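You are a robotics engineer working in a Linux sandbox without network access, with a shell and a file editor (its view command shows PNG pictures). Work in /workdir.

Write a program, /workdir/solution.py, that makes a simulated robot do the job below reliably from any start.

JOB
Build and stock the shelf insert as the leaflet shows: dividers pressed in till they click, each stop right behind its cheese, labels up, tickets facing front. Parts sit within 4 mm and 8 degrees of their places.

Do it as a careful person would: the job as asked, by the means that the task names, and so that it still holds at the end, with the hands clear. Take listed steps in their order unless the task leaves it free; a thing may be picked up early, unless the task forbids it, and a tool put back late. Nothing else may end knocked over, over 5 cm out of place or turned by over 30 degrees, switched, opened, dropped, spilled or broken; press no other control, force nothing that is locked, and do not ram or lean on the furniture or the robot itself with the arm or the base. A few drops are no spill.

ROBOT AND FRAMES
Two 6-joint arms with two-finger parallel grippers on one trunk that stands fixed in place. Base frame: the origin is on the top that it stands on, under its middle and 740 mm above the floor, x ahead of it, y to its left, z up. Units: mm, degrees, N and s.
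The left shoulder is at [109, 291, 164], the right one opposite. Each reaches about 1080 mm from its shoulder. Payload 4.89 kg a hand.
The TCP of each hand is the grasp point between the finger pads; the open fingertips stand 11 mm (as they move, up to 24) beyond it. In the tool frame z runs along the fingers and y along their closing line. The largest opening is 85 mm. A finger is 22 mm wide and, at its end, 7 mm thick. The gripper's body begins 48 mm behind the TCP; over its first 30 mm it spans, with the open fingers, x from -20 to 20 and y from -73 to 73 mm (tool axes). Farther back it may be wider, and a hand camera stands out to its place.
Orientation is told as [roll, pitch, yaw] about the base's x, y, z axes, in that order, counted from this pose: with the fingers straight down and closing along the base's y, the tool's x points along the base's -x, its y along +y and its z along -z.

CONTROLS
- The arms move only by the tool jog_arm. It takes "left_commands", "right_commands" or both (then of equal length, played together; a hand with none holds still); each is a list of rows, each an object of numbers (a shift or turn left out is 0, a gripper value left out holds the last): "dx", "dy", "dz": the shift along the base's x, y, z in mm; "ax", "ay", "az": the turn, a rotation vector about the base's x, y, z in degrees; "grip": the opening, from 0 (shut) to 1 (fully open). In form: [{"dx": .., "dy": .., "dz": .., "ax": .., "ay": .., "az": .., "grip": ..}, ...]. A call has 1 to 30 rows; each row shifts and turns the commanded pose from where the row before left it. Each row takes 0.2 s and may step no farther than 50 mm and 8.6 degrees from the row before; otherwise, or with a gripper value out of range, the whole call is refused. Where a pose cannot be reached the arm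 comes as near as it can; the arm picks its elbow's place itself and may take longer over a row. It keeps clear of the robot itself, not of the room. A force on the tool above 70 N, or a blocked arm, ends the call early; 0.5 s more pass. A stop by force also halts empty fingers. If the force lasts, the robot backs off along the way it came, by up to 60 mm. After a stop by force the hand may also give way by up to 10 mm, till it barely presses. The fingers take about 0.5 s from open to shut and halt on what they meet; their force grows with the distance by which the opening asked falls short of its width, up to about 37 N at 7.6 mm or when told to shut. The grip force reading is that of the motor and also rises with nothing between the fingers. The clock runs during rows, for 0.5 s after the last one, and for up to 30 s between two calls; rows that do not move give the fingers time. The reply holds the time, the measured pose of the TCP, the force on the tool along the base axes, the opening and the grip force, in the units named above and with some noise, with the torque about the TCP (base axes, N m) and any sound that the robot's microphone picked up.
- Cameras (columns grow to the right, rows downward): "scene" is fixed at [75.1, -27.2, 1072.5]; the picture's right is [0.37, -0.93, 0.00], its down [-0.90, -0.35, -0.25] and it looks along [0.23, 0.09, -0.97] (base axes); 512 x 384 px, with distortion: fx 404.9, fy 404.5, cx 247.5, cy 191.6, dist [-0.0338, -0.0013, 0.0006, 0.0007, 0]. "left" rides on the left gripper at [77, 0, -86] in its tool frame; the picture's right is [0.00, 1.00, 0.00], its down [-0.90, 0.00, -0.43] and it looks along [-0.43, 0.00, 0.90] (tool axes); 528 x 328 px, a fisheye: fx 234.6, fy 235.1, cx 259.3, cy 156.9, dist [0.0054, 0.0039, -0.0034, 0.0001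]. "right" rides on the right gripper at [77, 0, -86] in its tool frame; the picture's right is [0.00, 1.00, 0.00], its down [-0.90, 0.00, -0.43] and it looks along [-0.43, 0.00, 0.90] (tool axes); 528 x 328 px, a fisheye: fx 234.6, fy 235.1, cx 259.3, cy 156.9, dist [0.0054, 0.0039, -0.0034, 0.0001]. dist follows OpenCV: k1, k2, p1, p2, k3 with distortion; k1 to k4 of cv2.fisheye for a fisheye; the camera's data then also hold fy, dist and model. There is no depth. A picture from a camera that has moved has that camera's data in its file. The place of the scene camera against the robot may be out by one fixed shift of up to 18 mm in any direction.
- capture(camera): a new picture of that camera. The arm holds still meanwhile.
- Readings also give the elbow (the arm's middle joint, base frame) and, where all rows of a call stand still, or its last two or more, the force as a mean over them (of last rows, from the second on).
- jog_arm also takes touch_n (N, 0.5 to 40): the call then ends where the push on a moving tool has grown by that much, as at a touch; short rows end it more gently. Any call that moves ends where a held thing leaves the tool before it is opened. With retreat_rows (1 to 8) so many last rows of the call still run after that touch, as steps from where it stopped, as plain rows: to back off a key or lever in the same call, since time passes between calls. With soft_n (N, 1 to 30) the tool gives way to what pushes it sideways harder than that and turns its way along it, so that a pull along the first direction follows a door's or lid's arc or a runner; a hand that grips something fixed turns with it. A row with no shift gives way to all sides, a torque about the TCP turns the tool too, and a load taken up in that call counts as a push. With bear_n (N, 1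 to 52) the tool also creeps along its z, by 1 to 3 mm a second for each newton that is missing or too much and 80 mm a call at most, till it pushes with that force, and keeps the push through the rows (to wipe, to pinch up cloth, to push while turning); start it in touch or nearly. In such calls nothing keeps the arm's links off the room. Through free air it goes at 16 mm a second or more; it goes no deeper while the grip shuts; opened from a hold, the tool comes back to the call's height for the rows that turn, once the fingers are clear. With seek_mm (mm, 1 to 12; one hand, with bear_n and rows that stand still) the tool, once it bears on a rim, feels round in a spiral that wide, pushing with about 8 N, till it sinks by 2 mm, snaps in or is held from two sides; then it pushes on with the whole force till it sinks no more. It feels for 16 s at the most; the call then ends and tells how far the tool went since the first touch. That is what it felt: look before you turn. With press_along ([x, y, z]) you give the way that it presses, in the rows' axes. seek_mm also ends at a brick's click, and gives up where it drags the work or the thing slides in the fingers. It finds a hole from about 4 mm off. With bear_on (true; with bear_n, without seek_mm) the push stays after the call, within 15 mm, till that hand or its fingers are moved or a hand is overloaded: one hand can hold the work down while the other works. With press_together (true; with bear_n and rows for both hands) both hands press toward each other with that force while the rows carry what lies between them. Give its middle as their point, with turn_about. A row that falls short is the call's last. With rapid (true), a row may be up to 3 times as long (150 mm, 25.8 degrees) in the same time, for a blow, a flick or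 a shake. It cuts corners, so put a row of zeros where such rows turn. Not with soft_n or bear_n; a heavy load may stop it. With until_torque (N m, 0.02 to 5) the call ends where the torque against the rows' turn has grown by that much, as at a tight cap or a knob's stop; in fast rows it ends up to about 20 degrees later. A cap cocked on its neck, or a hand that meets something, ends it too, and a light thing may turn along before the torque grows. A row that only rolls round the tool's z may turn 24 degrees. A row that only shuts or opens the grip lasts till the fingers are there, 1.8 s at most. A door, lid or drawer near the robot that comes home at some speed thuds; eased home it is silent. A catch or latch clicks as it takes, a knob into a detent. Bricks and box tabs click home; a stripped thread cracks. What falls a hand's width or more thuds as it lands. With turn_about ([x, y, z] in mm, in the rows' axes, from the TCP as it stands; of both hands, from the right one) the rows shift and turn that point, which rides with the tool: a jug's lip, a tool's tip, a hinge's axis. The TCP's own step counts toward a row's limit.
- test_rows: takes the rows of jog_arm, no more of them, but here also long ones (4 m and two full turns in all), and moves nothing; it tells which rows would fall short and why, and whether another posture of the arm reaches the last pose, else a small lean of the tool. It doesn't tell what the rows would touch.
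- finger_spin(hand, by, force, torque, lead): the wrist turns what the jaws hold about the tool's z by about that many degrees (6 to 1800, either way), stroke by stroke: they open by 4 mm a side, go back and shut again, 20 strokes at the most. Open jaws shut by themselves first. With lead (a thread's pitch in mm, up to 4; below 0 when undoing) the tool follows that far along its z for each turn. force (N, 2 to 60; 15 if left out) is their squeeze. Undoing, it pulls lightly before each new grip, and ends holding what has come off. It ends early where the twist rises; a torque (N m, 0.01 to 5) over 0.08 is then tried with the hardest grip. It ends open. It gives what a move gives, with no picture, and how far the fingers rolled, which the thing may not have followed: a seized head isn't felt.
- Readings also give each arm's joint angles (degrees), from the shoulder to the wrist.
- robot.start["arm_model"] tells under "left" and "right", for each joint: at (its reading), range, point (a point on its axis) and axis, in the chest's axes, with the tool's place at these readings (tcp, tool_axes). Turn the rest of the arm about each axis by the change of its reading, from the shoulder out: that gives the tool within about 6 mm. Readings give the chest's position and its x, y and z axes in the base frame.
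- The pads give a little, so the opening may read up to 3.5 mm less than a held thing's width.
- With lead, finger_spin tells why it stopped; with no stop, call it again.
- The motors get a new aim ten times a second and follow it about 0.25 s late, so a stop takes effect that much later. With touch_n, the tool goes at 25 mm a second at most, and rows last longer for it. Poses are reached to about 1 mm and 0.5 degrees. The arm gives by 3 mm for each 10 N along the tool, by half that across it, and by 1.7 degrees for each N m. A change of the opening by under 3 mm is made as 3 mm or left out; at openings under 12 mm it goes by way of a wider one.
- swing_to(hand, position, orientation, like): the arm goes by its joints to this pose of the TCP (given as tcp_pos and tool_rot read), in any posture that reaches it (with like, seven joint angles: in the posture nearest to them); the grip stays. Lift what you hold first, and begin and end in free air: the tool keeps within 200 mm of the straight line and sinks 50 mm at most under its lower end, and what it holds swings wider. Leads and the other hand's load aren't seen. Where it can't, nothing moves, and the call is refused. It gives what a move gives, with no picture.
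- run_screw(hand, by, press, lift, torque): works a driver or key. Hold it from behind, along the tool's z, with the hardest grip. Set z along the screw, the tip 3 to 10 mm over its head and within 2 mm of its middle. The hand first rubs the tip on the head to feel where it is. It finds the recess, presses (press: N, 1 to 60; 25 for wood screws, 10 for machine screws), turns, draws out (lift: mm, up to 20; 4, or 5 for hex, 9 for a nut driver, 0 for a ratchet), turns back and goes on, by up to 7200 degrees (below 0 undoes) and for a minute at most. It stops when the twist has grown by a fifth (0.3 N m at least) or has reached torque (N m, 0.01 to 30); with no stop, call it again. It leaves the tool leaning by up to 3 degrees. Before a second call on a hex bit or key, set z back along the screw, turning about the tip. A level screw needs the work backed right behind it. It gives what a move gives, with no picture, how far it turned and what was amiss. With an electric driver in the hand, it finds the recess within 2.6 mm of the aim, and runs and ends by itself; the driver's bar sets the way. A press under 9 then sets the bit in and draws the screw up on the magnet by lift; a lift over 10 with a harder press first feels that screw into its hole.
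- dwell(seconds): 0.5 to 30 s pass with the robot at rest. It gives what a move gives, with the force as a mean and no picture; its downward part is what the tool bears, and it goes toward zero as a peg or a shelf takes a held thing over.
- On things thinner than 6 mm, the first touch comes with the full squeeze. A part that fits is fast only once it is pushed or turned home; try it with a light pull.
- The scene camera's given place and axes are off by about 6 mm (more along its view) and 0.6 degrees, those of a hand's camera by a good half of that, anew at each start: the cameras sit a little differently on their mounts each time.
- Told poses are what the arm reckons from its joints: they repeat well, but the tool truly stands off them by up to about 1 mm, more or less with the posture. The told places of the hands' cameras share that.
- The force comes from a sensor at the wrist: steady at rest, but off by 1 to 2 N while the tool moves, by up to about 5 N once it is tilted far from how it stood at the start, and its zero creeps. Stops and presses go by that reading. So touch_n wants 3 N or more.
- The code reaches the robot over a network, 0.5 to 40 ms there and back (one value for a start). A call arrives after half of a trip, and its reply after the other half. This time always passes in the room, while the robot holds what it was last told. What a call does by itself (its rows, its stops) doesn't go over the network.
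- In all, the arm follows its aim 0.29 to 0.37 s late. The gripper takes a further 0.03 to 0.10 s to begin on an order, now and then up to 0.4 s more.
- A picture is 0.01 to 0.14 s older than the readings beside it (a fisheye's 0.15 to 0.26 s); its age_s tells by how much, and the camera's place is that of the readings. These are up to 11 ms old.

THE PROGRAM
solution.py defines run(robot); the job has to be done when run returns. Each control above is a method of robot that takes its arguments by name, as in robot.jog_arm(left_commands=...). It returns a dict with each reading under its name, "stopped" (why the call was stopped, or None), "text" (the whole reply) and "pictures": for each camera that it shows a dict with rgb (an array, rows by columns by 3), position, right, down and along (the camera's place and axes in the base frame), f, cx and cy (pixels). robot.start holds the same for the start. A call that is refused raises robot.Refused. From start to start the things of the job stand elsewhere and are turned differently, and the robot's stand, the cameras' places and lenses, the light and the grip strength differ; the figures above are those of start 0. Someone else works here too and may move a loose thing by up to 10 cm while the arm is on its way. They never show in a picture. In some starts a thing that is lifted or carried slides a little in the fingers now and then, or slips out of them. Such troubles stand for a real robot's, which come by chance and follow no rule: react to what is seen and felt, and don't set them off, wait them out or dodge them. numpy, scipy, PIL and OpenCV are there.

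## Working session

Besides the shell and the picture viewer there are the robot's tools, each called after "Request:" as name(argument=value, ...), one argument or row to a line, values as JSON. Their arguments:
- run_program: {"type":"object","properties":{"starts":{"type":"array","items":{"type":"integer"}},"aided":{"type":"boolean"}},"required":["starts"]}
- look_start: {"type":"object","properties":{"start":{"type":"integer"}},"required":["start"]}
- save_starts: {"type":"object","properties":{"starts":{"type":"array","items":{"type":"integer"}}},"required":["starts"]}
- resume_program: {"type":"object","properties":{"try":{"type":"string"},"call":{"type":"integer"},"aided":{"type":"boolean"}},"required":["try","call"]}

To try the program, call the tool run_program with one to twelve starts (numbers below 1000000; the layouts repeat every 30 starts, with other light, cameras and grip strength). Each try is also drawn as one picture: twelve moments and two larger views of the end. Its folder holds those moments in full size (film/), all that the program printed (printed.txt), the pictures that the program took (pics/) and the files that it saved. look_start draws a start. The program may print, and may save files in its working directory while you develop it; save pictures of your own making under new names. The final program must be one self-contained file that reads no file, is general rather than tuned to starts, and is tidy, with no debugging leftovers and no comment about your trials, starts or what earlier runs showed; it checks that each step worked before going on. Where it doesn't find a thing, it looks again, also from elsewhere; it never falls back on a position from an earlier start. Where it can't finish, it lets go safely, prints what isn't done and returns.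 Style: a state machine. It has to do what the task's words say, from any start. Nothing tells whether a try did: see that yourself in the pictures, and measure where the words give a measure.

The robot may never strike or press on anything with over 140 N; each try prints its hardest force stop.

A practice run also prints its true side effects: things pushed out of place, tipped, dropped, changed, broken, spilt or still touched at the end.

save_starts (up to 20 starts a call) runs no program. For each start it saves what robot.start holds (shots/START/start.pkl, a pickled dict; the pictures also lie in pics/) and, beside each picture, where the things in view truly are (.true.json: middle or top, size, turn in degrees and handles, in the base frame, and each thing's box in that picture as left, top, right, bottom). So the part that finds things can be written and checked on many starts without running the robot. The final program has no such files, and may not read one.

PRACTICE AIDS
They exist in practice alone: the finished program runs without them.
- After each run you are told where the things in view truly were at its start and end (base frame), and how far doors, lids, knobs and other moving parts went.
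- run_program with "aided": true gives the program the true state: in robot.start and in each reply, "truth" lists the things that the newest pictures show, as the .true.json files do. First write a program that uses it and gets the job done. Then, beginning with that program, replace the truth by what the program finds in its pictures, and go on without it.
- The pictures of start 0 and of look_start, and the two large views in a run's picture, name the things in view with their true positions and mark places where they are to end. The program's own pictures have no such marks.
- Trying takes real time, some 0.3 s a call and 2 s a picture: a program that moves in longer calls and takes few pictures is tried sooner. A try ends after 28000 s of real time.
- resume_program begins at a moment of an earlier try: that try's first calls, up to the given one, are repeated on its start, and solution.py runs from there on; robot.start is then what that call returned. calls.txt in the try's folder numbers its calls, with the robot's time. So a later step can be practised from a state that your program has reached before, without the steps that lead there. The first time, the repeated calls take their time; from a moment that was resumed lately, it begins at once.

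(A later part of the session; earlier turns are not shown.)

```bash
cd /workdir; cat dev/parts.py dev/arm.py dev/debug.py dev/build.py
```

```text
# --------------------------------------------------------------- the parts

MAX_OPENING, WIDEST_GRASP = 85.0, 75.0

# `hand` is the hand's pose in the part's frame, and `rest` the part's direction that is to point up if it is put
# aside. `steps` counts how often the part must be taken anew before it can go in.
Grasp = namedtuple("Grasp", "hand width opening steps cost rest")


class Part(Thing):
    """A thing to go into the deck: x runs along it, and y is the way that the fingers close on it."""

    def __init__(self, name, boxes, size):
        super().__init__(name, boxes, HALF_TURN)
        self.size = vec(*size)
        self.middle = self.size * UP / 2
        self.target = self.home = None

    def about_middle(self, axes):
        return Pose(self.middle - axes @ self.middle, axes)

    def lookalikes(self):
        """The turns that leave the part's outline about the same."""
        return [self.about_middle(axes) for axes in (EYE, turn(180), turn(0, 180), turn(0, 0, 180))]

    def marks(self, match, views, scene):
        """How well the pictures show the part to lie this way round."""
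        return match.share * tint(moved(self.boxes, match.pose), views, scene)

    def is_at(self, place, target):
        error = ~target @ place
        angle = min(np.linalg.norm(rotvec(error.axes @ turn(yaw))) for yaw in (0, 180))
        return np.linalg.norm(error.at(*self.middle) - self.middle) < 3.9 and angle < 7

    def pinch(self, up, across, depth, offset, spare, steps, cost, rest=UP):
        """The grasp with the fingertips `depth` below the part's highest point along `up`."""
        side, width = np.cross(across, up), np.abs(across) @ self.size
        tip = self.middle + up * (np.abs(up) @ self.size / 2 - depth) + side * offset
        hand = Pose(tip + up * finger_reach(width), np.c_[side, across, up])
        return Grasp(hand, width, min(width + spare, MAX_OPENING), steps, cost, rest)

    def squared(self, held):
        """The part's pose in a hand once the fingers have lined it up between them."""
        across = max(AXES @ held.axes.T, key=lambda axis: axis[1])
        axes = swing(across, EYE[1]) @ held.axes
        return Pose(held.at(*self.middle) * vec(1, 0, 1) - axes @ self.middle, axes)


class Plate(Part):
    def __init__(self, name, size, boxes=None):
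        super().__init__(name, boxes or [box(0, 0, size[0], size[1], 0, size[2], name)], size)

    def grasps(self, steps):
        """By its faces at the top edge; else by faces or edges so that the other hand can take it, or else anyhow."""
        for across, up in itertools.product(AXES, AXES):
            by_faces, on_top = across[1] != 0, up[2] == 1
            if across @ up or not (by_faces or up[1]) or np.abs(across) @ self.size > WIDEST_GRASP:
                continue
            extent, breadth = np.abs(up) @ self.size, np.abs(np.cross(across, up)) @ self.size
            depths = (min(25, extent - 22), 12) if by_faces else (extent + 7, extent + 1.5)
            offsets = [x for x in (0, -13, 13, -30, 30, -45, 45) if abs(x) < breadth / 2 - 7]
            for (worse, depth), offset in itertools.product(enumerate(depths), offsets):
                grasp = self.pinch(up, across, depth, offset, 17 if by_faces else 12, steps,
                                   1.5 * worse + abs(offset) / 10, unit(up + across) if by_faces else up)
                if by_faces and on_top and abs(offset) < 15:
                    if steps == 0:
                        yield grasp
                elif steps == 2 or (steps == 1 and any(self.second_grasps(grasp.hand, grasp.opening))):
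                    yield grasp

    def second_grasps(self, hand, opening):
        """The grasps at the top edge that a second hand can take while this one holds the plate."""
        if abs(hand.axes[2, 2]) < 0.5:
            first = moved(hand_boxes(opening), hand)
            yield from (g for g in sorted(self.grasps(0), key=lambda g: g.cost)
                        if gap(first, moved(hand_boxes(g.opening), g.hand)) > 4)


class Divider(Plate):
    def __init__(self):
        super().__init__("divider", (130, 4.7, 46))

    def is_at(self, place, target):
        """Its bright top edge looks a little higher than it is."""
        return super().is_at(place, target @ pose(z=1)) and abs(place.axes[2, 0]) < 0.05

    def sighted(self, place, view):
        """The pose moved lengthwise, so that the foot's near end lies where the picture turns dark."""
        way = place.axes[:, 0] * np.sign((view.eye - place.origin) @ place.axes[:, 0])
        shifts = np.arange(-12, 12, 0.2)
        line = view.project(place.origin + (self.size[0] / 2 + shifts[:, None]) * way)
        brightness = np.exp(view.sample(line[None])[0, :, 0]) / view.inside(line)
        steps = np.nan_to_num(brightness[:-6] - brightness[6:], posinf=0, neginf=0)
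        return place.shifted(way * shifts[3 + steps.argmax()]) if steps.max() > 0.2 else place

    def rounding(self, place, corner, views, scene):
        """How much of a corner is cut off: 0 for an unseen one, less for a sharp one."""
        inward = unit(np.sign(self.middle - corner))
        line = corner + np.r_[-4, np.arange(0.4, 3, 0.5), 8][:, None] * inward
        cuts, weights = [0.0], [0.3]
        for view in views:
            faces = [place.origin + (line + vec(0, y, 0)) @ place.axes.T for y in (-1.8, 1.8)]
            if view.sees(np.vstack(faces)[[1, -2]], scene).all():
                colours = view.sample(view.project(np.array(faces)))
                outside, contrast = colours[:, 0].mean(0), colours[:, -1].mean(0) - colours[:, 0].mean(0)
                cover = np.clip((colours[:, 1:-1] - outside) @ contrast / (contrast @ contrast + 1e-6), 0, 1)
                cuts.append(0.7 - cover.min(0).mean())
                weights.append(min(1.0, contrast @ contrast / 0.2))
        return np.average(cuts, weights=weights)

    def marks(self, match, views, scene):
        """The top corners are rounded, the one at the back the most."""
        x, _, z = self.size * vec(0.5, 0, 1)
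        corners = ((vec(x, 0, z), 1.3), (vec(-x, 0, z), 0.7), (vec(x, 0, 0), -1), (vec(-x, 0, 0), -1))
        return sum(weight * self.rounding(match.pose, corner, views, scene) for corner, weight in corners)


class Stop(Plate):
    def __init__(self):
        super().__init__("stop", (50, 6.4, 68), [box(0, 0, 50, 6.4, 12, 68, "stop"), box(0, 0, 30, 6.4, 0, 12, "stop")])


class Ticket(Plate):
    """Its front, which looks along -y, has the name at the top, the price below that and a blank foot."""

    def __init__(self, cheese):
        super().__init__(cheese + " ticket", (50, 3.3, 42))

    def marks(self, match, views, scene):
        """Above 0 where the print shows the right way up; 0 where the front is out of sight."""
        x, z = (a.ravel() for a in np.meshgrid(np.arange(-17, 18.0), np.arange(3, 40.0)))
        weight = 1.0 * (((z > 14) & (z < 26)) | (z > 32)) - 2.0 * (z < 10)
        points = match.pose.origin + np.c_[x, np.full_like(x, -self.size[1] / 2), z] @ match.pose.axes.T
        scores = []
        for view in views:
            seen = view.sees(points, scene)
            if seen.mean() > 0.4 and unit(view.eye - points.mean(0)) @ match.pose.axes[:, 1] < -0.3:
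                brightness = view.colours(points[seen])[:, 0]
                scores.append(np.mean(weight[seen] * (np.percentile(brightness, 70) - brightness)) - 0.025)
        return float(np.mean(scores)) if scores else 0.0

    def is_at(self, place, target):
        return super().is_at(place, target) and place.axes[:, 1] @ target.axes[:, 1] > 0


class Cheese(Part):
    def __init__(self, name):
        size = length, width, height = CHEESE_LENGTH[name], 53.0, 60.0
        inset = 2 * CHEESE_ROUNDING[name]
        super().__init__(name, [box(0, 0, length - inset, width - inset, 0, height - 1, name),
                                decal(0, 0, 0.76 * length - 2.6, 32.3, height, name + " label")], size)

    def lookalikes(self):
        return [self.about_middle(swing(UP, axis) @ turn(yaw) if axis[2] >= 0 else turn(yaw, 180))
                for axis in AXES for yaw in (0, 90)]

    def is_at(self, place, target):
        return super().is_at(place, target) and place.tilt < 3

    def quarter_turns(self, up):
        """How often the cheese must be turned over from lying with this direction up."""
        if up[2] == 1:
            return 0
        return 1 if up[0] or (up[1] and self.size[0] < WIDEST_GRASP) else 2

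    def grasps(self, steps):
        """From above across its width; else at a slant, to put it aside with its label nearer to the top."""
        for across in AXES[np.abs(AXES) @ self.size < WIDEST_GRASP]:
            if steps == 0 and across[1]:
                for cost, (depth, spare) in enumerate(((19, 18), (10, 18), (10, 6), (5.5, 5))):
                    yield self.pinch(UP, across, depth, 0, spare, 0, 2 * cost)
            for angle in range(0, 360, 15):
                up = spin(across * angle) @ np.roll(across, 1)
                rest = min(AXES[AXES @ up > 0.7], key=self.quarter_turns)
                if steps == 1 + self.quarter_turns(rest):
                    extent = np.abs(up) @ self.size / 2
                    for cost, (short, spare) in enumerate(((0, 16), (11, 16), (20, 8))):
                        yield self.pinch(up, across, extent - short, 0, spare, steps, 2 * cost, rest)


# ------------------------------------------------------------------ moving

ROW_SHIFT, ROW_TURN, ROWS_PER_CALL = 45.0, 8.0, 30
WRIST_OFFSET, WRIST_RANGE = 133.0, 166.0
STILL = {"dz": 0.0}


class Arm:
    """One arm. Its poses have z up the fingers and y along their closing line."""

    def __init__(self, robot, side):
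        self.robot, self.side, self.sign = robot, side, 1 if side == "left" else -1
        self.base = vec(*robot.start["arm_model"][side]["point"][0][:2], 0)
        self.camera, self.reply = Camera(), robot.start
        self.aim, self.clicks = self.pose, 0

    def reading(self, name):
        return self.reply[f"{self.side}_{name}"]

    @property
    def pose(self):
        return Pose(vec(*self.reading("tcp_pos")), turn(*self.reading("tool_rot")[::-1]))

    @property
    def opening(self):
        return float(self.reading("width"))

    def heading(self, angle, radius):
        """The hand's yaw with the wrist in mid range."""
        return angle + self.sign * np.degrees(np.arcsin(min(1.0, WRIST_OFFSET / radius)))

    def polar(self, hand):
        """A pose as angle, radius and height about the arm's base, wrist angle and lean."""
        offset = hand.origin - self.base
        angle, radius = wrap(bearing(offset) - self.sign * 20) + self.sign * 20, np.hypot(*offset[:2])
        wrist = wrap(hand.yaw - self.heading(angle, radius))
        return vec(angle, radius, offset[2], wrist, *rotvec(turn(-hand.yaw) @ hand.axes))

    def unpolar(self, angle, radius, z, wrist=0.0, *lean):
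        return Pose(self.base + turn(angle) @ vec(radius, 0, z),
                    turn(self.heading(angle, radius) + wrist) @ spin(lean or np.zeros(3)))

    def arc(self, start, goal, step=0.9):
        """Poses along a way round the arm's base that never winds the wrist past its ends."""
        a, b = self.polar(start), self.polar(goal)
        length = np.linalg.norm([np.radians(b[0] - a[0]) * max(a[1], b[1]), *(b - a)[1:3]])
        swing = np.linalg.norm([b[0] + b[3] - a[0] - a[3], *(b - a)[4:]])
        count = int(max(length / ROW_SHIFT, swing / ROW_TURN) / step) + 1
        return [self.unpolar(*p) for p in np.linspace(a, b, count + 1)[1:]]

    def rows(self, poses, longest=ROW_SHIFT, widest=ROW_TURN):
        rows = []
        for start, goal in zip([self.aim, *poses], poses):
            twist = np.r_[goal.origin - start.origin, rotvec(goal.axes @ start.axes.T)]
            count = int(max(np.linalg.norm(twist[:3]) / longest, np.linalg.norm(twist[3:]) / widest)) + 1
            rows += [dict(zip(("dx", "dy", "dz", "ax", "ay", "az"), (twist / count).tolist())) for _ in range(count)]
        return rows

    def within(self, hand):
        """A rough test of reach that needs no question to the robot."""
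        wrist = hand.at(0, 0, 250) - self.base
        return 180 < np.hypot(*wrist[:2]) < 900 and abs(self.polar(hand)[3]) < WRIST_RANGE

    def can_travel(self, goal, *further):
        if not self.within(goal):
            return False
        rows = self.rows(self.arc(self.aim, goal, step=3.0) + list(further), 4000.0, 170.0)
        return "fall short" not in self.robot.test_rows(**{f"{self.side}_commands": rows})["text"]

    def jog(self, rows, **options):
        self.reply = self.robot.jog_arm(**{f"{self.side}_commands": rows}, **options)
        self.clicks += "snap" in self.reply["text"]
        return self.reply["stopped"]

    def move(self, *poses, opening=None, step=ROW_SHIFT, **options):
        """Goes straight from pose to pose; tells whether the hand got there."""
        rows = self.rows(poses, step) + [STILL] * 2
        if opening is not None:
            rows[0]["grip"] = float(np.clip(opening / MAX_OPENING, 0, 1))
        stopped = any(self.jog(rows[i:i + ROWS_PER_CALL], **options) for i in range(0, len(rows), ROWS_PER_CALL))
        arrived = not stopped and np.linalg.norm(self.pose.origin - poses[-1].origin) < 4
        self.aim = poses[-1] if arrived else self.pose
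        return arrived

    def travel(self, goal, opening=None):
        return self.move(*self.arc(self.aim, goal), opening=opening)

    def unpark(self):
        return self.travel(self.unpolar(-self.sign * 10, 420, 350))

    def park(self):
        """Swings up and round to the side, out of the other arm's way."""
        angle, radius, _, wrist = self.polar(self.aim)[:4]
        for goal in ((angle, min(radius, 480), 330, wrist), (self.sign * 10, 420, 350), (self.sign * 140, 520, 330)):
            self.travel(self.unpolar(*goal), MAX_OPENING)

    def press(self, force):
        self.jog([STILL] * 4, bear_n=force)
        self.aim = self.pose

    def grip(self, opening):
        self.jog([{"grip": float(np.clip(opening / MAX_OPENING, 0, 1))}, STILL, STILL])

    def look(self):
        picture = self.robot.capture(camera=self.side)["pictures"][self.side]
        return View(picture, self.camera, moved(gripper_boxes(self.opening), self.pose))


# ---- development only
import pickle as _pk, time as _tm, re as _re
np.set_printoptions(precision=2, suppress=True, linewidth=200)
_LOG = open('log.txt', 'w'); _VIEWS = []; _CASES = []; _OPT = {}; _D = dict(count=None, job=None, rng=None, done=Counter())
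def log(*a): print(*a, file=_LOG, flush=True)
def P(p): return 'None' if p is None else '[%.1f %.1f %.1f|%.1f %.1f %.1f]' % (*p.origin, *Rotation.from_matrix(p.axes).as_euler('ZYX', degrees=True))
_jog = Arm.jog
def _jog2(self, rows, **o):
    job = _D['job']
    if _D['count'] is not None and job.part.carrier is self and not o and len(rows) <= 30:
        for i, row in enumerate(rows[:-2]):
            _D['count'] -= np.linalg.norm([row.get(k, 0) for k in ('dx', 'dy', 'dz')])
            if _D['count'] < 0:
                w = job.grasp.width; rows = [dict(r) for r in rows[:i + 3]] + [dict(STILL), dict(STILL), dict(STILL)]
                if _D['rng'].random() < _OPT.get('tumble', 0) and self.aim.origin[2] > 90:
                    t = _D['rng'].normal(size=3); t = t / np.linalg.norm(t) * 7.5
                    rows = rows[:i + 1] + [dict(zip(('ax', 'ay', 'az'), t.tolist()), dz=4.0) for _ in range(5)] + [dict(STILL) for _ in range(3)] + [dict(zip(('ax', 'ay', 'az'), (-t).tolist()), dz=4.0) for _ in range(5)] + [dict(STILL)] * 2
                    i += 5
                rows = rows[:30]; rows[i]['grip'] = min(1, (w + 25) / 85); rows[-2] = dict(rows[-2], grip=max(0, w - 8) / 85)
                _D['count'] = None; log('FORCED DROP', job.part.name)
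                _jog(self, rows); _jog(self, [STILL] * 3); return 'dropped'
    r = _jog(self, rows, **o); t = self.reply['text']
    extra = [l for l in t.split('\n') if not l.startswith(('left_', 'right_', 't:', 'chest', 'left joints', 'right joints', 'truth')) and l.strip()]
    log('   jog', self.side[0], len(rows), o or '', P(self.pose), 'w', self.opening, self.reading('grasp_force'), 'F', self.reading('wrist_force'), 't', self.reply['t'], ' / '.join(extra)[:330])
    if 'left the tool' in t: log('REAL SLIP', job.part.name)
    return r
Arm.jog = _jog2
_look = Arm.look
def _look2(self):
    v = _look(self); log('   look', len(_VIEWS), self.side[0]); v.index = len(_VIEWS)
    p = dict(v.picture); p['rgb'] = cv2.imencode('.png', np.ascontiguousarray(p['rgb']))[1] if _OPT.get('png') else cv2.imencode('.jpg', np.ascontiguousarray(p['rgb']), [1, 98, cv2.IMWRITE_JPEG_SAMPLING_FACTOR, cv2.IMWRITE_JPEG_SAMPLING_FACTOR_444])[1]
    _VIEWS.append(dict(pic=p, hand=self.side, pose=tuple(self.pose), opening=self.opening, cam=self.camera)); return v
Arm.look = _look2
def _flat(scene): return [(tuple(b.pose), b.half, b.colour) for b in scene]
_locate = locate
def locate(part, views, scene, area, hints):
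    m, b = _locate(part, views, scene, area, hints)
    _CASES.append(dict(kind='close', name=part.name, views=[v.index for v in views], scene=_flat(scene), area=area, hints=[tuple(h) for h in hints], pose=tuple(m.pose), share=m.share, borne=b)); log('case', len(_CASES) - 1, [v.index for v in views])
    return m, b
_tg = tumbled_guesses
def tumbled_guesses(part, evidence, area, **k):
    g = _tg(part, evidence, area, **k)
    if area[1][0] - area[0][0] > 130:
        _CASES.append(dict(kind='wide', name=part.name, views=[e.view.index for e in evidence], scene=_flat(_D['job'].scene() + _D['job'].bases), area=area, pose=tuple(g[0])))
    return g
_take = Job.take
def _take2(self, arm, grasp):
    ok = _take(self, arm, grasp); log('take', ok, arm.opening)
    p = _OPT.get('drop', {}).get(type(self.part).__name__[0], 0)
    _D['count'] = None
    if ok and grasp.steps == 0 and not _D['done'][self.part]:
        _D['done'][self.part] += 1
        if _D['rng'].random() < p:
            _D['count'] = _D['rng'].uniform(10, 110 + np.linalg.norm(self.part.pose.origin - (self.deck.pose @ self.part.target).origin))
    return ok
Job.take = _take2
def _wrap(name):
    f = getattr(Job, name)
    def g(self):
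        if _D['job'] is None: _D['job'] = self; _D['rng'] = np.random.default_rng([int(self.robot.start['pictures']['scene']['rgb'].sum()), _OPT.get('seed', 0)])
        if name in ('on_insert', 'on_set_down', 'on_locate'): _D['count'] = None
        log('##', name[3:], self.part.name if self.part else '', 'cpu %.0f' % _tm.process_time())
        if not _OPT.get('drop'): return f(self)
        try: return f(self)
        except Stuck as e:
            if self.part not in self.parts or self.part.carrier is self.arm: raise
            log('GIVEN UP', e); print('GIVEN UP', e); self.parts.remove(self.part); self.rise(200); return State.CHOOSE
    setattr(Job, name, g)
for _n in [n for n in dir(Job) if n.startswith('on_')]: _wrap(_n)
_run = run
def run(robot):
    try: _run(robot)
    finally:
        for v in _VIEWS: c = v.pop('cam'); v['mount'] = c.mount; v['wood'] = c.wood
        _pk.dump(_VIEWS, open('views.pkl', 'wb')); _pk.dump(_CASES, open('cases.pkl', 'wb'))
import sys,re
# build.py [debug] [drop=P] : dev build with logs (and forced test drops), or the clean final file
args=sys.argv[1:]
s=''.join(open('/workdir/dev/'+f+'.py').read() for f in ('vision','parts','arm','job'))
if 'debug' in args:
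    s+=open('/workdir/dev/debug.py').read()
    for a in args:
        if '=' in a: s+='\n_OPT[%r]=%s'%tuple(a.split('=',1))
else:
    s=re.sub(r'(?m)^ *log\(.*\n','',s)
open('/workdir/solution.py','w').write(s+('' if s.endswith('\n') else '\n'))
```

```bash
cd /workdir; sed -n 1,300p dev/vision.py
```

```text
import contextlib
import enum
import itertools
from collections import Counter, namedtuple

import cv2
import numpy as np
from scipy.spatial.transform import Rotation

# ---------------------------------------------------------------- geometry

EYE = np.eye(3)
UP = EYE[2]
AXES = np.vstack([EYE, -EYE])


def vec(*values):
    return np.array(values, float)


def unit(v):
    return v / (np.linalg.norm(v, axis=-1, keepdims=True) + 1e-12)


def turn(yaw, pitch=0.0, roll=0.0):
    """A turn about the vertical, then about the turned y axis, then about the turned x axis."""
    return Rotation.from_euler("ZYX", [yaw, pitch, roll], degrees=True).as_matrix()


def spin(rotvec):
    return Rotation.from_rotvec(rotvec, degrees=True).as_matrix()


def rotvec(axes):
    return Rotation.from_matrix(axes).as_rotvec(degrees=True)


def swing(a, b):
    """The shortest turn that takes one direction to another."""
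    normal = np.cross(a, b)
    return spin(unit(normal) * np.degrees(np.arctan2(np.linalg.norm(normal), a @ b)))


def wrap(angle, period=360.0):
    return (angle + period / 2) % period - period / 2


def bearing(v):
    return np.degrees(np.arctan2(v[1], v[0]))


class Pose(namedtuple("Pose", "origin axes")):
    """A frame: its origin, and its axes as columns."""

    def __matmul__(self, other):
        return Pose(self.origin + self.axes @ other.origin, self.axes @ other.axes)

    def __invert__(self):
        return Pose(-self.origin @ self.axes, self.axes.T)

    def at(self, x, y, z):
        return self.origin + self.axes @ vec(x, y, z)

    def shifted(self, shift):
        return Pose(self.origin + shift, self.axes)

    @property
    def yaw(self):
        return wrap(bearing(self.axes[:, 1]) - 90)

    @property
    def tilt(self):
        return np.degrees(np.arccos(np.clip(self.axes[2, 2], -1, 1)))


def pose(x=0.0, y=0.0, z=0.0, yaw=0.0, pitch=0.0, roll=0.0):
    return Pose(vec(x, y, z), turn(yaw, pitch, roll))


# ------------------------------------------------------------------ models

# Brightness, redness and yellowness of a face that looks up, as steps from the table's wood.
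COLOURS = {
    "wood": (0.0, 0.0, 0.0), "deck": (-0.75, -0.3, -0.34), "slot": (-1.6, -0.29, -0.35),
    "lip": (0.08, 0.0, 0.56), "rack": (-0.19, -0.32, -0.34), "paper": (0.3, -0.24, -0.27),
    "divider": (0.34, -0.28, -0.31), "stop": (-0.25, -0.9, -0.66), "ink": (-1.0, -0.25, -0.28),
    "colby": (0.09, 0.25, 0.43), "colby label": (-0.5, 0.62, -0.08), "colby ticket": (0.04, 0.28, 0.1),
    "havarti": (0.4, -0.17, -0.1), "havarti label": (-0.2, -0.76, -0.62), "havarti ticket": (0.12, -0.57, -0.5),
    "pesto": (0.06, -0.42, 0.23), "pesto label": (-0.4, -0.7, 0.0), "pesto ticket": (0.0, -0.72, 0.02),
}
SHADE = vec(-0.48, 0.06, 0.05)
GLARE = vec(0.6, -0.27, -0.3)
COLOUR_SPREAD = vec(0.28, 0.13, 0.16)

DECK_TOP, SLOT_FLOOR = 18.0, 7.0
LANE_YS, DIVIDER_YS = (-64.0, 0.0, 64.0), (-96.0, -32.0, 32.0, 96.0)
LIP_BACK, DIVIDER_X, TICKET_X, STOP_XS = -50.6, 11.0, -74.0, (4.0, 29.0, 54.0)
CHEESE_LENGTH = {"pesto": 46.0, "havarti": 96.0, "colby": 71.0}
CHEESE_ROUNDING = {"pesto": 1.2, "havarti": 0.6, "colby": 1.5}
DIVIDER_SEATS = [pose(0, y, 6) for y in (-57, -19, 19, 57)]
STOP_SEATS = [pose(26, y, 6, -90) for y in (-68, 0, 68)]
TICKET_SEATS = [pose(-26, y, 6, -90) for y in (-68, 0, 68)]
SHEET, PLAN_Y, PLAN_PITCH = pose(-96, 0, 0, 0, -63), -126.0, 37.0
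HALF_TURN, FULL_TURN = np.arange(0, 180, 7.5), np.arange(0, 360, 7.5)
TABLE_TOP = (vec(-50, -700), vec(770, 480))

# A box without a colour only hides what lies behind it.
Box = namedtuple("Box", "pose half colour")


def box(x, y, size_x, size_y, foot, top, colour):
    return Box(pose(x, y, (foot + top) / 2), vec(size_x, size_y, top - foot) / 2, colour)


def decal(x, y, size_x, size_y, z, colour):
    return box(x, y, size_x, size_y, z, z + 0.02, colour)


def moved(boxes, by):
    return [b._replace(pose=by @ b.pose) for b in boxes]


TABLE = box(*np.mean(TABLE_TOP, 0), *np.ptp(TABLE_TOP, axis=0), -20, 0, "wood")
MAST = box(0, 0, 110, 110, 0, 1000, None)


def outline(boxes, spacing=10.0):
    return edge_points(boxes, spacing)[0]


def distance(points, boxes):
    """The least distance from each point to the boxes."""
    return np.min([np.linalg.norm(np.maximum(np.abs((points - b.pose.origin) @ b.pose.axes) - b.half, 0), axis=1)
                   for b in boxes], 0)


def gap(some, others):
    return min(distance(outline(some, 4.0), others).min(), distance(outline(others, 4.0), some).min())


class Thing:
    """A rigid set of boxes, its origin under its middle. It stands free or rides on a rack, the deck or a hand."""

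    def __init__(self, name, boxes, yaws=FULL_TURN):
        self.name, self.boxes, self.yaws = name, boxes, yaws
        self.carrier = self.local = None

    @property
    def pose(self):
        """Where it is; None while that is not known."""
        if self.carrier is None:
            return self.local
        return None if self.carrier.pose is None else self.carrier.pose @ self.local

    def put(self, local, carrier=None):
        self.local, self.carrier = local, carrier

    def placed(self):
        return [] if self.pose is None else moved(self.boxes, self.pose)


def deck_boxes():
    boxes = [box(0, 0, 176, 216, 0, DECK_TOP, "deck")]
    for y in DIVIDER_YS:
        boxes.append(decal(DIVIDER_X, y, 131.7, 5.4, DECK_TOP, "slot"))
    for y in LANE_YS:
        boxes.append(box(LIP_BACK - 2, y, 4, 51.5, DECK_TOP, DECK_TOP + 8, "lip"))
        boxes.append(decal(TICKET_X, y, 4.4, 51.7, DECK_TOP, "slot"))
        boxes += [decal(x, y, 7.4, 31.7, DECK_TOP, "slot") for x in STOP_XS]
    return boxes


def leaflet_boxes():
    """The leaning sheet, with the dark plan view in its lower right corner."""
    return moved([box(148, 0, 297, 420, -3, 0, "paper"), decal(70, PLAN_Y, 106, 126, 0, "ink")], SHEET)


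def finger_reach(opening):
    """How far the fingertips stand beyond the TCP."""
    return np.interp(opening, [0, 20, 40, 54, 70, 85], [24, 23.7, 22, 20, 16.3, 11])


def gripper_boxes(opening):
    """The hand about its TCP: x points away from the camera, z from the fingers to the wrist."""
    tip, side = -finger_reach(opening), opening / 2
    boxes = [box(0, 0, 44, 150, 50, 140, None)]
    for sign in (-1, 1):
        boxes.append(box(0, sign * (side + 7), 24, 15, tip - 1, tip + 42, None))
        boxes.append(box(0, sign * (side + 22), 34, 44, tip + 36, 50, None))
    return boxes


def hand_boxes(opening):
    """The room that the fingers, the hand, its camera and the wrist take up."""
    tip, side = -finger_reach(opening), opening / 2
    boxes = [box(0, 0, 40, 146, 48, 78, None), box(-72, 0, 56, 50, 70, 125, None),
             box(0, 0, 90, 100, 78, 180, None), box(0, 0, 130, 130, 180, 320, None)]
    for sign in (-1, 1):
        boxes.append(box(0, sign * (side + 3.5), 22, 7, tip, tip + 6, None))
        boxes.append(box(0, sign * (side + 6.5), 22, 13, tip + 6, tip + 42, None))
        boxes.append(box(0, sign * (side + 16), 36, 30, tip + 42, 48, None))
    return boxes


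def cast(eye, rays, boxes):
    """For each ray: the distance to the first box, its index (-1: none) and the face's upness."""
    depth, index, up = np.full(len(rays), np.inf), np.full(len(rays), -1), np.ones(len(rays))
    for i, b in enumerate(boxes):
        start, way = (eye - b.pose.origin) @ b.pose.axes, rays @ b.pose.axes + 1e-12
        middle, span = -start / way, b.half / np.abs(way)
        enter = middle - span
        near = enter.max(1)
        hit = (near <= (middle + span).min(1)) & (near > 0) & (near < depth)
        depth[hit], index[hit], up[hit] = near[hit], i, np.abs(b.pose.axes[2])[enter[hit].argmax(1)]
    return depth, index, up


def shades(eye, rays, boxes):
    """The colour that each ray should meet; not a number where it is unknown."""
    _, index, up = cast(eye, rays, boxes)
    palette = np.array([COLOURS.get(b.colour, (np.nan,) * 3) for b in boxes] + [COLOURS["wood"]])
    return palette[index] + SHADE * (1 - up[:, None]) ** 2


def edge_points(boxes, spacing):
    """Points along the edges of the boxes, and the edges' directions."""
    points, ways = [], []
    for b in boxes:
        for axis in range(3):
            count = int(2 * b.half[axis] / spacing + 0.5)
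            others = [k for k in range(3) if k != axis]
            signs = [(-1, 1) if b.half[k] > 0.1 else (1,) for k in others]
            for corner in itertools.product(*signs):
                local = np.zeros((count, 3))
                local[:, others] = b.half[others] * corner
                local[:, axis] = np.linspace(-1, 1, count + 2)[1:-1] * b.half[axis]
                points.append(b.pose.origin + local @ b.pose.axes.T)
                ways.append(np.tile(b.pose.axes[:, axis], (count, 1)))
    return np.vstack(points), np.vstack(ways)


# ------------------------------------------------------------------ seeing

class Camera:
    """What is learnt about a hand's camera: its offset from the told pose, and the colour it gives wood."""

    def __init__(self):
        self.mount, self.wood = np.zeros(6), np.zeros(3)

    def balance(self, views):
        table = np.stack(np.meshgrid(np.arange(120, 520, 10.0), np.arange(-500, 400, 10.0), 0), -1).reshape(-1, 3)
        self.wood = self.wood + np.median(np.vstack([v.colours(table[v.sees(table)]) for v in views]), 0)


class View:
    """A hand camera's picture as brightness, redness and yellowness, which a colour cast only shifts."""

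    def __init__(self, picture, camera, gripper):
        self.picture, self.camera, self.gripper = picture, camera, gripper
        self.told_axes = np.array([picture["right"], picture["down"], picture["along"]], float).T
        rgb = cv2.GaussianBlur(np.asarray(picture["rgb"], np.float32), (0, 0), 0.6)
        r, g, b = np.moveaxis(np.log(rgb + 12), -1, 0)
        self.image = np.stack([0.3 * r + 0.5 * g + 0.2 * b, 1.6 * (r - g), 1.2 * (g - b)], -1)

    @property
    def eye(self):
        return self.picture["position"] + self.told_axes @ self.camera.mount[:3]

    @property
    def axes(self):
        return self.told_axes @ spin(self.camera.mount[3:])

    def project(self, points):
        p, k = self.picture, self.picture["dist"]
        q = (points - self.eye) @ self.axes
        radius = np.hypot(q[..., 0], q[..., 1]) + 1e-9
        angle = np.minimum(np.arctan2(radius, q[..., 2]), 1.6)
        bent = angle * np.polyval([k[3], k[2], k[1], k[0], 1], angle ** 2) / radius
        return np.stack([p["cx"] + p["f"] * bent * q[..., 0], p["cy"] + p["fy"] * bent * q[..., 1]], -1)

    def rays(self, pixels):
        p, k = self.picture, self.picture["dist"]
        flat = (pixels - vec(p["cx"], p["cy"])) / vec(p["f"], p["fy"])
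        angles = np.linspace(0, 1.4, 100)
        bent = angles * np.polyval([k[3], k[2], k[1], k[0], 1], angles ** 2)
        angle = np.interp(np.linalg.norm(flat, axis=1), bent, angles)[:, None]
        return np.c_[unit(flat) * np.sin(angle), np.cos(angle)] @ self.axes.T

    def inside(self, pixels, margin=3):
        rows, columns = self.image.shape[:2]
        u, v = pixels[..., 0], pixels[..., 1]
        return ((np.hypot(u - self.picture["cx"], v - self.picture["cy"]) < 1.06 * self.picture["f"] - margin)
                & (u > margin) & (u < columns - 1 - margin) & (v > margin) & (v < rows - 1 - margin))

    def sample(self, pixels):
        pixels = pixels.astype(np.float32)
        return cv2.remap(self.image, pixels[..., 0], pixels[..., 1], cv2.INTER_CUBIC,
                         borderMode=cv2.BORDER_REPLICATE) - self.camera.wood

    def colours(self, points):
```

```bash
cd /workdir; sed -n 300,590p dev/vision.py; cat dev/lib.py dev/lg.py dev/show.py dev/ed.py
```

```text
    def colours(self, points):
        u, v = np.rint(self.project(points)).astype(int).T
        return self.image[v, u] - self.camera.wood

    def sees(self, points, boxes=()):
        """Which of the points lie in the picture, behind neither the gripper nor the boxes."""
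        seen = self.inside(self.project(points))
        rays = points[seen] - self.eye
        seen[seen] = cast(self.eye, unit(rays), [*boxes, *self.gripper])[0] > np.linalg.norm(rays, axis=1) - 1.0
        return seen


def likeness(colours, wanted, glare=0.55):
    """How like a colour is to the wanted one, which glare may have washed out in part."""
    error, wash = (colours - wanted) / COLOUR_SPREAD, (GLARE - wanted) / COLOUR_SPREAD
    part = np.clip(np.sum(error * wash, -1) / np.sum(wash ** 2, -1), 0, glare)
    return (1 - 0.5 * part) * np.exp(-0.5 * np.sum((error - part[..., None] * wash) ** 2, -1))


def woodiness(colours):
    return np.exp(-0.5 * np.sum((colours / vec(0.6, 0.09, 0.11)) ** 2, -1))


Edges = namedtuple("Edges", "points normals contrast")


def expected_edges(view, boxes, scene, spacing):
    """The edge points of `boxes` that the view should show, with the colour step across each."""
    points, ways = edge_points(boxes, spacing)
    seen = view.sees(points, [*boxes, *scene])
    points, ways = points[seen], ways[seen]
    rays = points - view.eye
    across = unit(np.cross(rays, ways)) * np.linalg.norm(rays, axis=1)[:, None] / view.picture["f"]
    before, after = (shades(view.eye, unit(rays + sign * across), [*boxes, *scene, *view.gripper]) for sign in (-1, 1))
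    contrast = np.nan_to_num(after - before)
    pixels = view.project(points)
    normals = unit((view.project(points + ways) - pixels)[:, ::-1] * vec(-1, 1))
    normals *= np.sign(np.sum((view.project(points + across) - pixels) * normals, 1))[:, None]
    end_on = np.linalg.norm(np.cross(unit(rays), ways), axis=1) < 0.15
    keep = (np.linalg.norm(contrast, axis=1) > 0.2) & ~end_on
    return Edges(points[keep], normals[keep], contrast[keep])


def find_edges(view, edges, reach):
    """How far, in pixels along its normal, each edge lies from its expected place; and its weight."""
    steps = np.arange(-reach - 1, reach + 1.01, 0.5)
    lines = view.project(edges.points)[:, None] + steps[:, None] * edges.normals[:, None]
    size = np.linalg.norm(edges.contrast, axis=1)
    profile = np.einsum("nsc,nc->ns", view.sample(lines), unit(edges.contrast))
    slope = (profile[:, 2:] - profile[:, :-2]) * view.inside(lines[:, 1:-1], 1)
    before, here, after = slope[:, :-2], slope[:, 1:-1], slope[:, 2:]
    steps = steps[2:-2]
    strength = np.where((here > before) & (here >= after), here, 0) / np.minimum(size, 0.8)[:, None]
    best = (np.minimum(strength, 0.4) * np.exp(-0.5 * (steps / reach) ** 2)).argmax(1)
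    n = np.arange(len(best))
    bend = np.minimum(before[n, best] - 2 * here[n, best] + after[n, best], -1e-9)
    offset = steps[best] + 0.25 * np.clip((before[n, best] - after[n, best]) / bend, -1, 1)
    return offset, np.clip((strength[n, best] - 0.05) / 0.1, 0, 1)


def small_move(points, frame, way):
    """How points move for 1 mm along (ways 0 to 2) or 1 degree about (3 to 5) one of a frame's axes."""
    if way < 3:
        return np.broadcast_to(frame.axes[:, way], points.shape)
    return np.cross(np.radians(frame.axes[:, way - 3]), points - frame.origin)


ON_TABLE, ANY_WAY = (0, 1, 5), (0, 1, 2, 3, 4, 5)
Match = namedtuple("Match", "pose share count")


def fit(boxes, guess, views, scene=(), free=ON_TABLE, reaches=(6, 4, 3, 2, 2), spacing=3.0, calibrate=False):
    """Moves boxes in their `free` ways (and the camera's mount) till their edges lie on those of the pictures."""
    agreed = np.zeros(1)
    for reach in reaches:
        slopes, offsets, weights, slacks = [], [], [], []
        for view in views:
            edges = expected_edges(view, moved(boxes, guess), scene, spacing)
            if len(edges.points) == 0:
                continue
            moves = [small_move(edges.points, guess, way) for way in free]
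            if calibrate:
                moves += [-small_move(edges.points, Pose(view.eye, view.axes), way) for way in range(6)]
            shifts = view.project(edges.points + 0.1 * np.array(moves)) - view.project(edges.points)
            slopes.append(np.sum(shifts * edges.normals, 2).T / 0.1)
            offset, weight = find_edges(view, edges, reach)
            offsets.append(offset)
            weights.append(weight)
            slacks.append(0.6 + 0.5 * view.picture["f"] / np.linalg.norm(edges.points - view.eye, axis=1))
        if not slopes:
            return Match(guess, 0.0, 0)
        slope, offset, weight, slack = map(np.concatenate, (slopes, offsets, weights, slacks))
        step = np.zeros(slope.shape[1])
        for scale in reach * vec(0.6, 0.45, 0.35, 0.35):
            w = weight / (1 + ((offset - slope @ step) / (scale * slack)) ** 2) ** 2
            step = np.linalg.solve(slope.T @ (slope * w[:, None]) + 0.3 * np.eye(len(step)), slope.T @ (w * offset))
        twist = np.zeros(6)
        twist[list(free)] = step[:len(free)]
        guess = guess @ Pose(twist[:3], spin(twist[3:]))
        if calibrate:
            views[0].camera.mount += step[len(free):]
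        agreed = weight * (np.abs(offset - slope @ step) < slack)
    return Match(guess, float(agreed.mean()), len(agreed))


def tint(boxes, views, scene=()):
    """How well the pictures show the boxes' colours where they should, from 0 to 1."""
    inside = np.random.default_rng(0).uniform(-0.85, 0.85, (60, 3))
    points = np.vstack([b.pose.origin + (inside * b.half) @ b.pose.axes.T for b in boxes])
    scores = [np.zeros(1)]
    for view in views:
        rays = unit(points - view.eye)
        index = cast(view.eye, rays, [*boxes, *scene, *view.gripper])[1]
        seen = (index >= 0) & (index < len(boxes)) & view.inside(view.project(points))
        scores.append(likeness(view.colours(points[seen]), shades(view.eye, rays[seen], boxes)))
    return float(np.nanmean(np.concatenate(scores)))


CELL = 4.0


def guesses(boxes, yaws, views, scene, area, count):
    """The poses on the table at which the boxes' top faces best explain the colours in the views."""
    radius = CELL * (np.linalg.norm(outline(boxes)[:, :2], axis=1).max() // CELL + 4)
    local = np.stack(np.meshgrid(*[np.arange(-radius, radius + 1, CELL)] * 2, indexing="ij"), -1)
    eyes = np.c_[local.reshape(-1, 2), np.full(local[..., 0].size, 1000.0)]
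    depth, index, _ = cast(eyes, np.tile(-UP, (len(eyes), 1)), boxes)
    height = np.round(1000 - np.minimum(depth, 1000)).reshape(local.shape[:2])
    index = index.reshape(local.shape[:2])
    rim = (cv2.dilate(np.uint8(index >= 0), np.ones((7, 7))) > 0) & (index < 0)
    colour = np.array([b.colour or "" for b in boxes] + [""])[index]
    layers = [(rim, "wood", 0.0)]
    for name, level in sorted(set(zip(colour[colour != ""], height[colour != ""] // 40))):
        mask = (colour == name) & (height // 40 == level)
        layers.append((mask, name, height[mask].mean()))

    grid = np.stack(np.meshgrid(*[np.arange(a, b, CELL) for a, b in zip(area[0] - radius, area[1] + radius)],
                                indexing="ij"), -1)
    maps, solid = [], [b for b in scene if np.sort(b.half)[1] > 20 and b.half.min() > 0.1]
    for _, name, z in layers:
        points = np.c_[grid.reshape(-1, 2), np.full(grid[..., 0].size, z)]
        alike, looks = np.zeros((len(views), len(points))), np.full(len(points), 0.3)
        for view, row in zip(views, alike):
            seen = view.sees(points, solid)
            colours = view.colours(points[seen])
            wood = woodiness(colours)
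            row[seen] = wood if name == "wood" else likeness(colours, COLOURS[name]) * (1 - wood)
            looks += seen
        merged = 0.6 + 0.4 * alike.max(0) if name == "wood" else alike.sum(0) / looks
        maps.append(np.float32(merged.reshape(grid.shape[:2])))

    scores = np.zeros((len(yaws), *grid.shape[:2]), np.float32)
    for yaw, score in zip(yaws, scores):
        warp = cv2.getRotationMatrix2D((radius / CELL,) * 2, yaw, 1)
        around, *within = (cv2.filter2D(layer, -1, cv2.warpAffine(np.float32(mask), warp, mask.shape))
                           / mask.sum() ** 0.5 for (mask, _, _), layer in zip(layers, maps))
        score[:] = around * sum(within)
    scores *= np.all((grid >= area[0]) & (grid <= area[1]), -1)
    found = []
    for _ in range(count):
        k, i, j = np.unravel_index(scores.argmax(), scores.shape)
        found.append(pose(*grid[i, j], 0, yaws[k]))
        alike = np.abs(wrap(yaws - yaws[k], yaws[-1] + 7.5 if yaws[0] == 0 else 360)) < 40
        scores[alike[:, None, None] & (np.linalg.norm(grid - grid[i, j], axis=-1) < 0.7 * radius)] = 0
    return found


def search(boxes, yaws, views, scene, area):
    """The best match for boxes that stand upright anywhere in an area of the table."""
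    matches = [fit(boxes, guess, views, scene, reaches=(9, 6, 4, 2), spacing=5.0)
               for guess in guesses(boxes, yaws, views, scene, area, 6)]
    best = max(matches, key=lambda m: m.share * tint(moved(boxes, m.pose), views, scene) * m.count / (m.count + 30))
    return fit(boxes, best.pose, views, scene, reaches=(3, 2, 2))


class Evidence:
    """Where a view shows a lost part's colours (up to 1) and where it shows the known scene (down to -1)."""

    def __init__(self, view, part, scene):
        self.view = view
        colours = view.image[::2, ::2] - view.camera.wood
        shape = colours.shape[:2]
        pixels = 2.0 * np.indices(shape).reshape(2, -1)[::-1].T
        boxes = [TABLE, MAST, *scene, *view.gripper]
        depth, index, up = (a.reshape(shape) for a in cast(view.eye, view.rays(pixels), boxes))
        names = np.array([b.colour or "" for b in boxes] + [""])[index]
        known = np.zeros(shape)
        for name in set(names.flat) - {""}:
            for level in np.unique(np.round(up[names == name])):
                near = cv2.dilate(np.uint8((names == name) & (np.round(up) == level)), np.ones((5, 5))) > 0
                alike = (woodiness(colours[near]) if name == "wood"
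                         else likeness(colours[near], COLOURS[name] + SHADE * (1 - level), 0.2))
                known[near] = np.maximum(known[near], alike)
        wanted = np.max([likeness(colours, COLOURS[b.colour] + SHADE * shade)
                         for b in part.boxes for shade in (0, 0.5, 1)], 0)
        vote = np.sqrt(wanted) * (1 - known) - known * (1 - wanted)
        vote *= ~np.isin(names, ("", "paper", "ink")) & view.inside(pixels, 6).reshape(shape)
        self.votes, self.depth = cv2.GaussianBlur(vote, (0, 0), 0.8), depth

    def at(self, points):
        pixels = np.rint(self.view.project(points) / 2).astype(int)
        u, v = (np.clip(pixels[..., i], 0, self.votes.shape[1 - i] - 1) for i in (0, 1))
        return self.votes[v, u] * (np.linalg.norm(points - self.view.eye, axis=-1) < self.depth[v, u] + 4)


def face_points(boxes, spacing):
    """Points over the faces of the boxes, and each one's share of its face's area, along the normal."""
    points, areas = [], []
    for b, normal in itertools.product([b for b in boxes if b.half.min() > 0.1], AXES):
        counts = np.where(normal, 1, np.ceil(2 * b.half / spacing)).astype(int)
        cells = np.stack(np.meshgrid(*[(np.arange(n) + 0.5) * 2 / n - 1 for n in counts]), -1).reshape(-1, 3)
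        points.append(b.pose.origin + ((cells + normal) * b.half) @ b.pose.axes.T)
        areas.append(np.tile(b.pose.axes @ normal * np.prod(np.where(normal, 1, 2 * b.half / counts)), (len(cells), 1)))
    return np.vstack(points), np.vstack(areas)


def votes_for(part, middles, axes, evidence):
    """For many poses at once: the evidence's votes on points of the part, each weighted by the area seen there."""
    face = np.sort(part.size)[1:].prod()
    points, areas = face_points(part.boxes, face ** 0.5 / 5.5)
    points = middles[:, None] + (points - part.middle) @ axes.transpose(0, 2, 1)
    areas = areas @ axes.transpose(0, 2, 1) / face / len(evidence)
    votes = [e.at(points) * np.maximum(np.sum(areas * unit(e.view.eye - points), -1), 0) for e in evidence]
    return np.hstack([*votes, 0.05 * np.minimum(points[..., 2].min(1, keepdims=True) + 2, 0)])


def tumbled_guesses(part, evidence, area, spots=4, tries=6):
    """Poses, turned in any way, that the evidence bears out best: random searches from the likeliest spots."""
    rng = np.random.default_rng(0)
    heights = np.arange(2, 90, 12.0) + np.min(part.size) / 4
    grid = np.stack(np.meshgrid(*[np.arange(a, b, 6.0) for a, b in zip(*area)], heights, indexing="ij"), -1)
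    votes = cv2.GaussianBlur(sum(e.at(grid) for e in evidence), (0, 0), 1.5)
    seeds = []
    for _ in range(spots):
        seeds += [grid[np.unravel_index(votes.argmax(), votes.shape)]] * tries
        votes[np.linalg.norm((grid - seeds[-1])[..., :2], axis=-1) < 35] = -np.inf
    count, rows = len(seeds), np.arange(len(seeds))
    middles = np.array(seeds)
    axes = np.array([swing(AXES[i], UP) for i in (1, 1, 1, 0, 2, 2)] * spots)
    for shift, lean, yaw in zip(np.geomspace(14, 1.2, 16), np.geomspace(30, 2, 16), np.geomspace(120, 2, 16)):
        size = rng.uniform(0, 1.3, (count, 40, 1)) * (np.arange(40) > 0)[:, None]
        turns = rng.normal(size=(count, 40, 3)) * size * vec(lean, lean, yaw)
        turns[:, ::2, :2] = 0
        new_middles = middles[:, None] + rng.normal(size=(count, 40, 3)) * size * shift
        new_axes = spin(turns.reshape(-1, 3)).reshape(count, 40, 3, 3) @ axes[:, None]
        scores = votes_for(part, new_middles.reshape(-1, 3), new_axes.reshape(-1, 3, 3), evidence)
        scores = scores.sum(1).reshape(count, 40)
        best = scores.argmax(1)
        middles, axes = new_middles[rows, best], new_axes[rows, best]
    return [Pose(middles[i] - axes[i] @ part.middle, axes[i]) for i in np.argsort(-scores.max(1))]


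def rested(part, place, scene):
    """The pose set down on what lies just below it, and levelled if the part then lies flat on that."""
    upmost = max(AXES @ place.axes.T, key=lambda axis: axis[2])
    level = place @ part.about_middle(place.axes.T @ swing(upmost, UP) @ place.axes)
    for candidate in (level, place) if upmost[2] > 0.995 else (place,):
        points = outline(moved(part.boxes, candidate), 3.0)
        fall = cast(points + 3 * UP, np.tile(-UP, (len(points), 1)), [TABLE, *scene])[0].min() - 3
        if -1.5 < fall < 4.5:
            return candidate.shifted(-fall * UP)
    return place


def refine(part, guess, views, scene, reaches):
    """Fits a part that is free to move in any way."""
    about_middle = Pose(part.middle, EYE)
    match = fit(moved(part.boxes, ~about_middle), guess @ about_middle, views, scene, ANY_WAY, reaches, 2.0)
    return match._replace(pose=match.pose @ ~about_middle)


def locate(part, views, scene, area, hints):
    """The best match for a part that may lie in any way, and how far the colours there are for it, from -1 to 1."""
    evidence = [Evidence(view, part, scene) for view in views]

    def votes(match):
        return votes_for(part, match.pose.at(*part.middle)[None], match.pose.axes[None], evidence)

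    starts = hints + tumbled_guesses(part, evidence, area)[:8]
    best = max((refine(part, start, views, scene, (8, 5, 3, 2)) for start in starts),
               key=lambda match: match.share ** 4 * votes(match).sum())
    best = max((refine(part, best.pose @ way, views, scene, (8, 6, 4, 3, 2, 2)) for way in part.lookalikes()),
               key=lambda match: part.marks(match, views, scene))
    return best._replace(pose=rested(part, best.pose, scene)), votes(best).sum() / (np.abs(votes(best)).sum() + 0.03)
import os
os.environ['OMP_NUM_THREADS']='1'; os.environ['OPENBLAS_NUM_THREADS']='1'
import sys,glob,pickle,json,re,time
from PIL import Image
def log(*a): pass
def P(p): return 'None' if p is None else '[%.1f %.1f %.1f|%.1f %.1f %.1f]' % (*p.origin, *Rotation.from_matrix(p.axes).as_euler('ZYX', degrees=True))
for _f in ('vision','parts','arm','job'): exec(compile(open('/workdir/dev/'+_f+'.py').read(),'/workdir/dev/'+_f+'.py','exec'))
np.set_printoptions(precision=2,suppress=True,linewidth=200)
import warnings; warnings.filterwarnings('ignore')
def rundir(d): return d if d.startswith('/') else sorted(glob.glob('/workdir/runs/'+d+'*'),key=len)[0]
class Views:
    def __init__(s,d): s.S=pickle.load(open(rundir(d)+'/views.pkl','rb')); s.cams={}
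    def __len__(s): return len(s.S)
    def __getitem__(me,i):
        s=me.S[i]; c=me.cams.setdefault(s['hand'],Camera()); c.mount=s['mount']; c.wood=s['wood']
        p=dict(s['pic']); p['rgb']=cv2.imdecode(p['rgb'],1); hp=Pose(*s['pose'])
        v=View(p,c,moved(gripper_boxes(s['opening']),hp)); v.hand=hp; v.side=s['hand']; v.opening=s['opening']; v.index=i; return v
def mkpart(n): return Divider() if n=='divider' else Stop() if n=='stop' else Ticket(n.split()[0]) if 'ticket' in n else Cheese(n)
def cases(d):
    C=pickle.load(open(rundir(d)+'/cases.pkl','rb')); V=Views(d)
    for i,c in enumerate(C):
        c['scene']=[Box(Pose(*p),h,k) for p,h,k in c['scene']]; c['pose']=Pose(*c['pose']); c['V']=V; c['part']=mkpart(c['name']); c['id']=os.path.basename(rundir(d)).replace('_start','/')+':%d'%i
    return C
def crop(v,part,p,size=260,scene=(),text='',span=150):
    """picture round a part, with its outline drawn; the top edge / label in red"""
    m=p.at(*part.middle); c=v.project(m[None])[0]; r=span/2*v.picture['f']/np.linalg.norm(m-v.eye); s=size/(2*r)
    M=np.array([[s,0,size/2-s*c[0]],[0,s,size/2-s*c[1]]]); im=cv2.warpAffine(np.ascontiguousarray(v.picture['rgb']),M,(size,size),flags=cv2.INTER_CUBIC)
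    L=outline(part.boxes,2.5); W=p.origin+L@p.axes.T; ok=v.sees(W,moved(part.boxes,p))
    for q,l in zip(v.project(W[ok]),L[ok]):
        u=np.rint(s*(q-c)+size/2).astype(int)
        if 0<=u.min() and u.max()<size-1: im[u[1]:u[1]+2,u[0]:u[0]+1]=(255,0,0) if l[2]>part.size[2]-0.5 else (0,255,0)
    cv2.putText(im,text,(2,11),0,0.38,(255,255,0),1); return im
def sheet(ims,cols,out='/workdir/tmp/v.png'):
    ims=list(ims)
    while len(ims)%cols: ims.append(ims[0]*0)
    Image.fromarray(np.vstack([np.hstack(ims[i:i+cols]) for i in range(0,len(ims),cols)])).save(out)
import sys,glob,re
# lg.py RUN [part-filter] [max lines] : very compact log
d=sorted(glob.glob('/workdir/runs/'+sys.argv[1]+'*'),key=len)[0]; flt=sys.argv[2] if len(sys.argv)>2 else ''; mx=int(sys.argv[3]) if len(sys.argv)>3 else 900
def pz(s):
    def f(m):
        n=[float(x) for x in re.findall(r'-?\d+\.?\d*',m.group(0))]; o=['%d'%round(x) for x in n]
        if len(o)==6:
            a=o[3:]
            while a and a[-1]=='0': a.pop()
            return '['+' '.join(o[:3])+('|'+' '.join(a) if a else '')+']'
        return '['+' '.join(o)+']'
    return re.sub(r'\[[-\d .|]*\]',f,s)
groups=[]; cur=None; ats=[]; k=0
for l in open(d+'/log.txt'):
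    l=l.rstrip()
    if l.startswith('   '):
        if 'force on the tool' in l and 'as much as' not in l or 'blocked' in l: cur.append('FORCE')
        continue
    if ats and not l.startswith('at '): cur.append('at '+','.join(ats)); ats=[]
    if l.startswith('## '):
        w=re.sub(r' cpu.*','',l[3:]).split(' ',1); st=w[0]; name=w[1].strip() if len(w)>1 else ''
        if st in('choose','clear','survey','read'): cur=[]; groups.append(cur); continue
        if not cur: cur.append('%d %s:'%(k,name)); k+=1
        if st in ('locate','put_aside','hand_over','inspect','nudge'): cur.append('\n   '+st.upper())
        continue
    if l.startswith('at '): ats.append('%.0f'%float(re.findall(r'-?\d+\.?\d*',l)[2])); continue
    if l.startswith('refit'):
        if float(l.split()[-2])<=0.42: cur.append('nofit '+l[6:l.index('[')].strip())
        continue
    if l.startswith(('take True','spot','calibrate','lanes')): continue
    if l.startswith('case'): cur.append('#'+l.split()[1]); continue
    l=re.sub(r'^(plan|verify|located|guess|FORCED DROP|REAL SLIP) (divider|stop|\w+ ticket|pesto|havarti|colby)',r'\1',l)
    l=re.sub(r'cost .*? width (\S+).*',r'w\1',l).replace('steps ','s').replace('colour ','c').replace('marks ','m').replace('right','R').replace('left','L').replace('located','loc').replace('verify','ver')
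    if l.startswith('hold') and float(l.split()[-2])>0.42: l='hold'+l[4:l.index('|')].rsplit(' ',1)[0]+']'
    if l.startswith('pressed'): l=l[:9]+('' if l[8]!='0' else l[9:])
    if l.startswith('pass '): l='pass'
    cur.append(pz(l))
for g in groups:
    s=' '.join(g)
    if g and re.search(flt,s): print(s if len(s)<mx else s[:mx*2//3]+' ..... '+s[-mx//3:])
from lib import *
# show.py RUN:case ... : overlays of locate cases ; RUN alone = all its close cases
ims=[]; size=int(os.environ.get('SZ',190))
for a in sys.argv[1:]:
    r,_,k=a.partition(':'); C=cases(r)
    for c in ([C[int(i)] for i in k.split(',')] if k else [c for c in C if c['kind']=='close']):
        row=[crop(c['V'][i],c['part'],c['pose'],size,text='%s %.2f %.2f'%(c['id'],c.get('share',0),c.get('borne',0)) if j==0 else '',span=c['part'].size.max()+45) for j,i in enumerate(c['views'][:4])]
        ims+=row+[row[0]*0]*(4-len(row))
sheet(ims,8)
class Ed:
    def __init__(s,f): s.f='/workdir/dev/'+f+'.py'; s.s=open(s.f).read()
    def rep(s,a,b):
        assert s.s.count(a)==1,(s.s.count(a),a); s.s=s.s.replace(a,b); s.save()
    def span(s,a,b,new):
        i=s.s.index(a); j=s.s.index(b,i) if b else len(s.s); s.s=s.s[:i]+new+s.s[j:]; s.save()
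    def save(s): open(s.f,'w').write(s.s)
```

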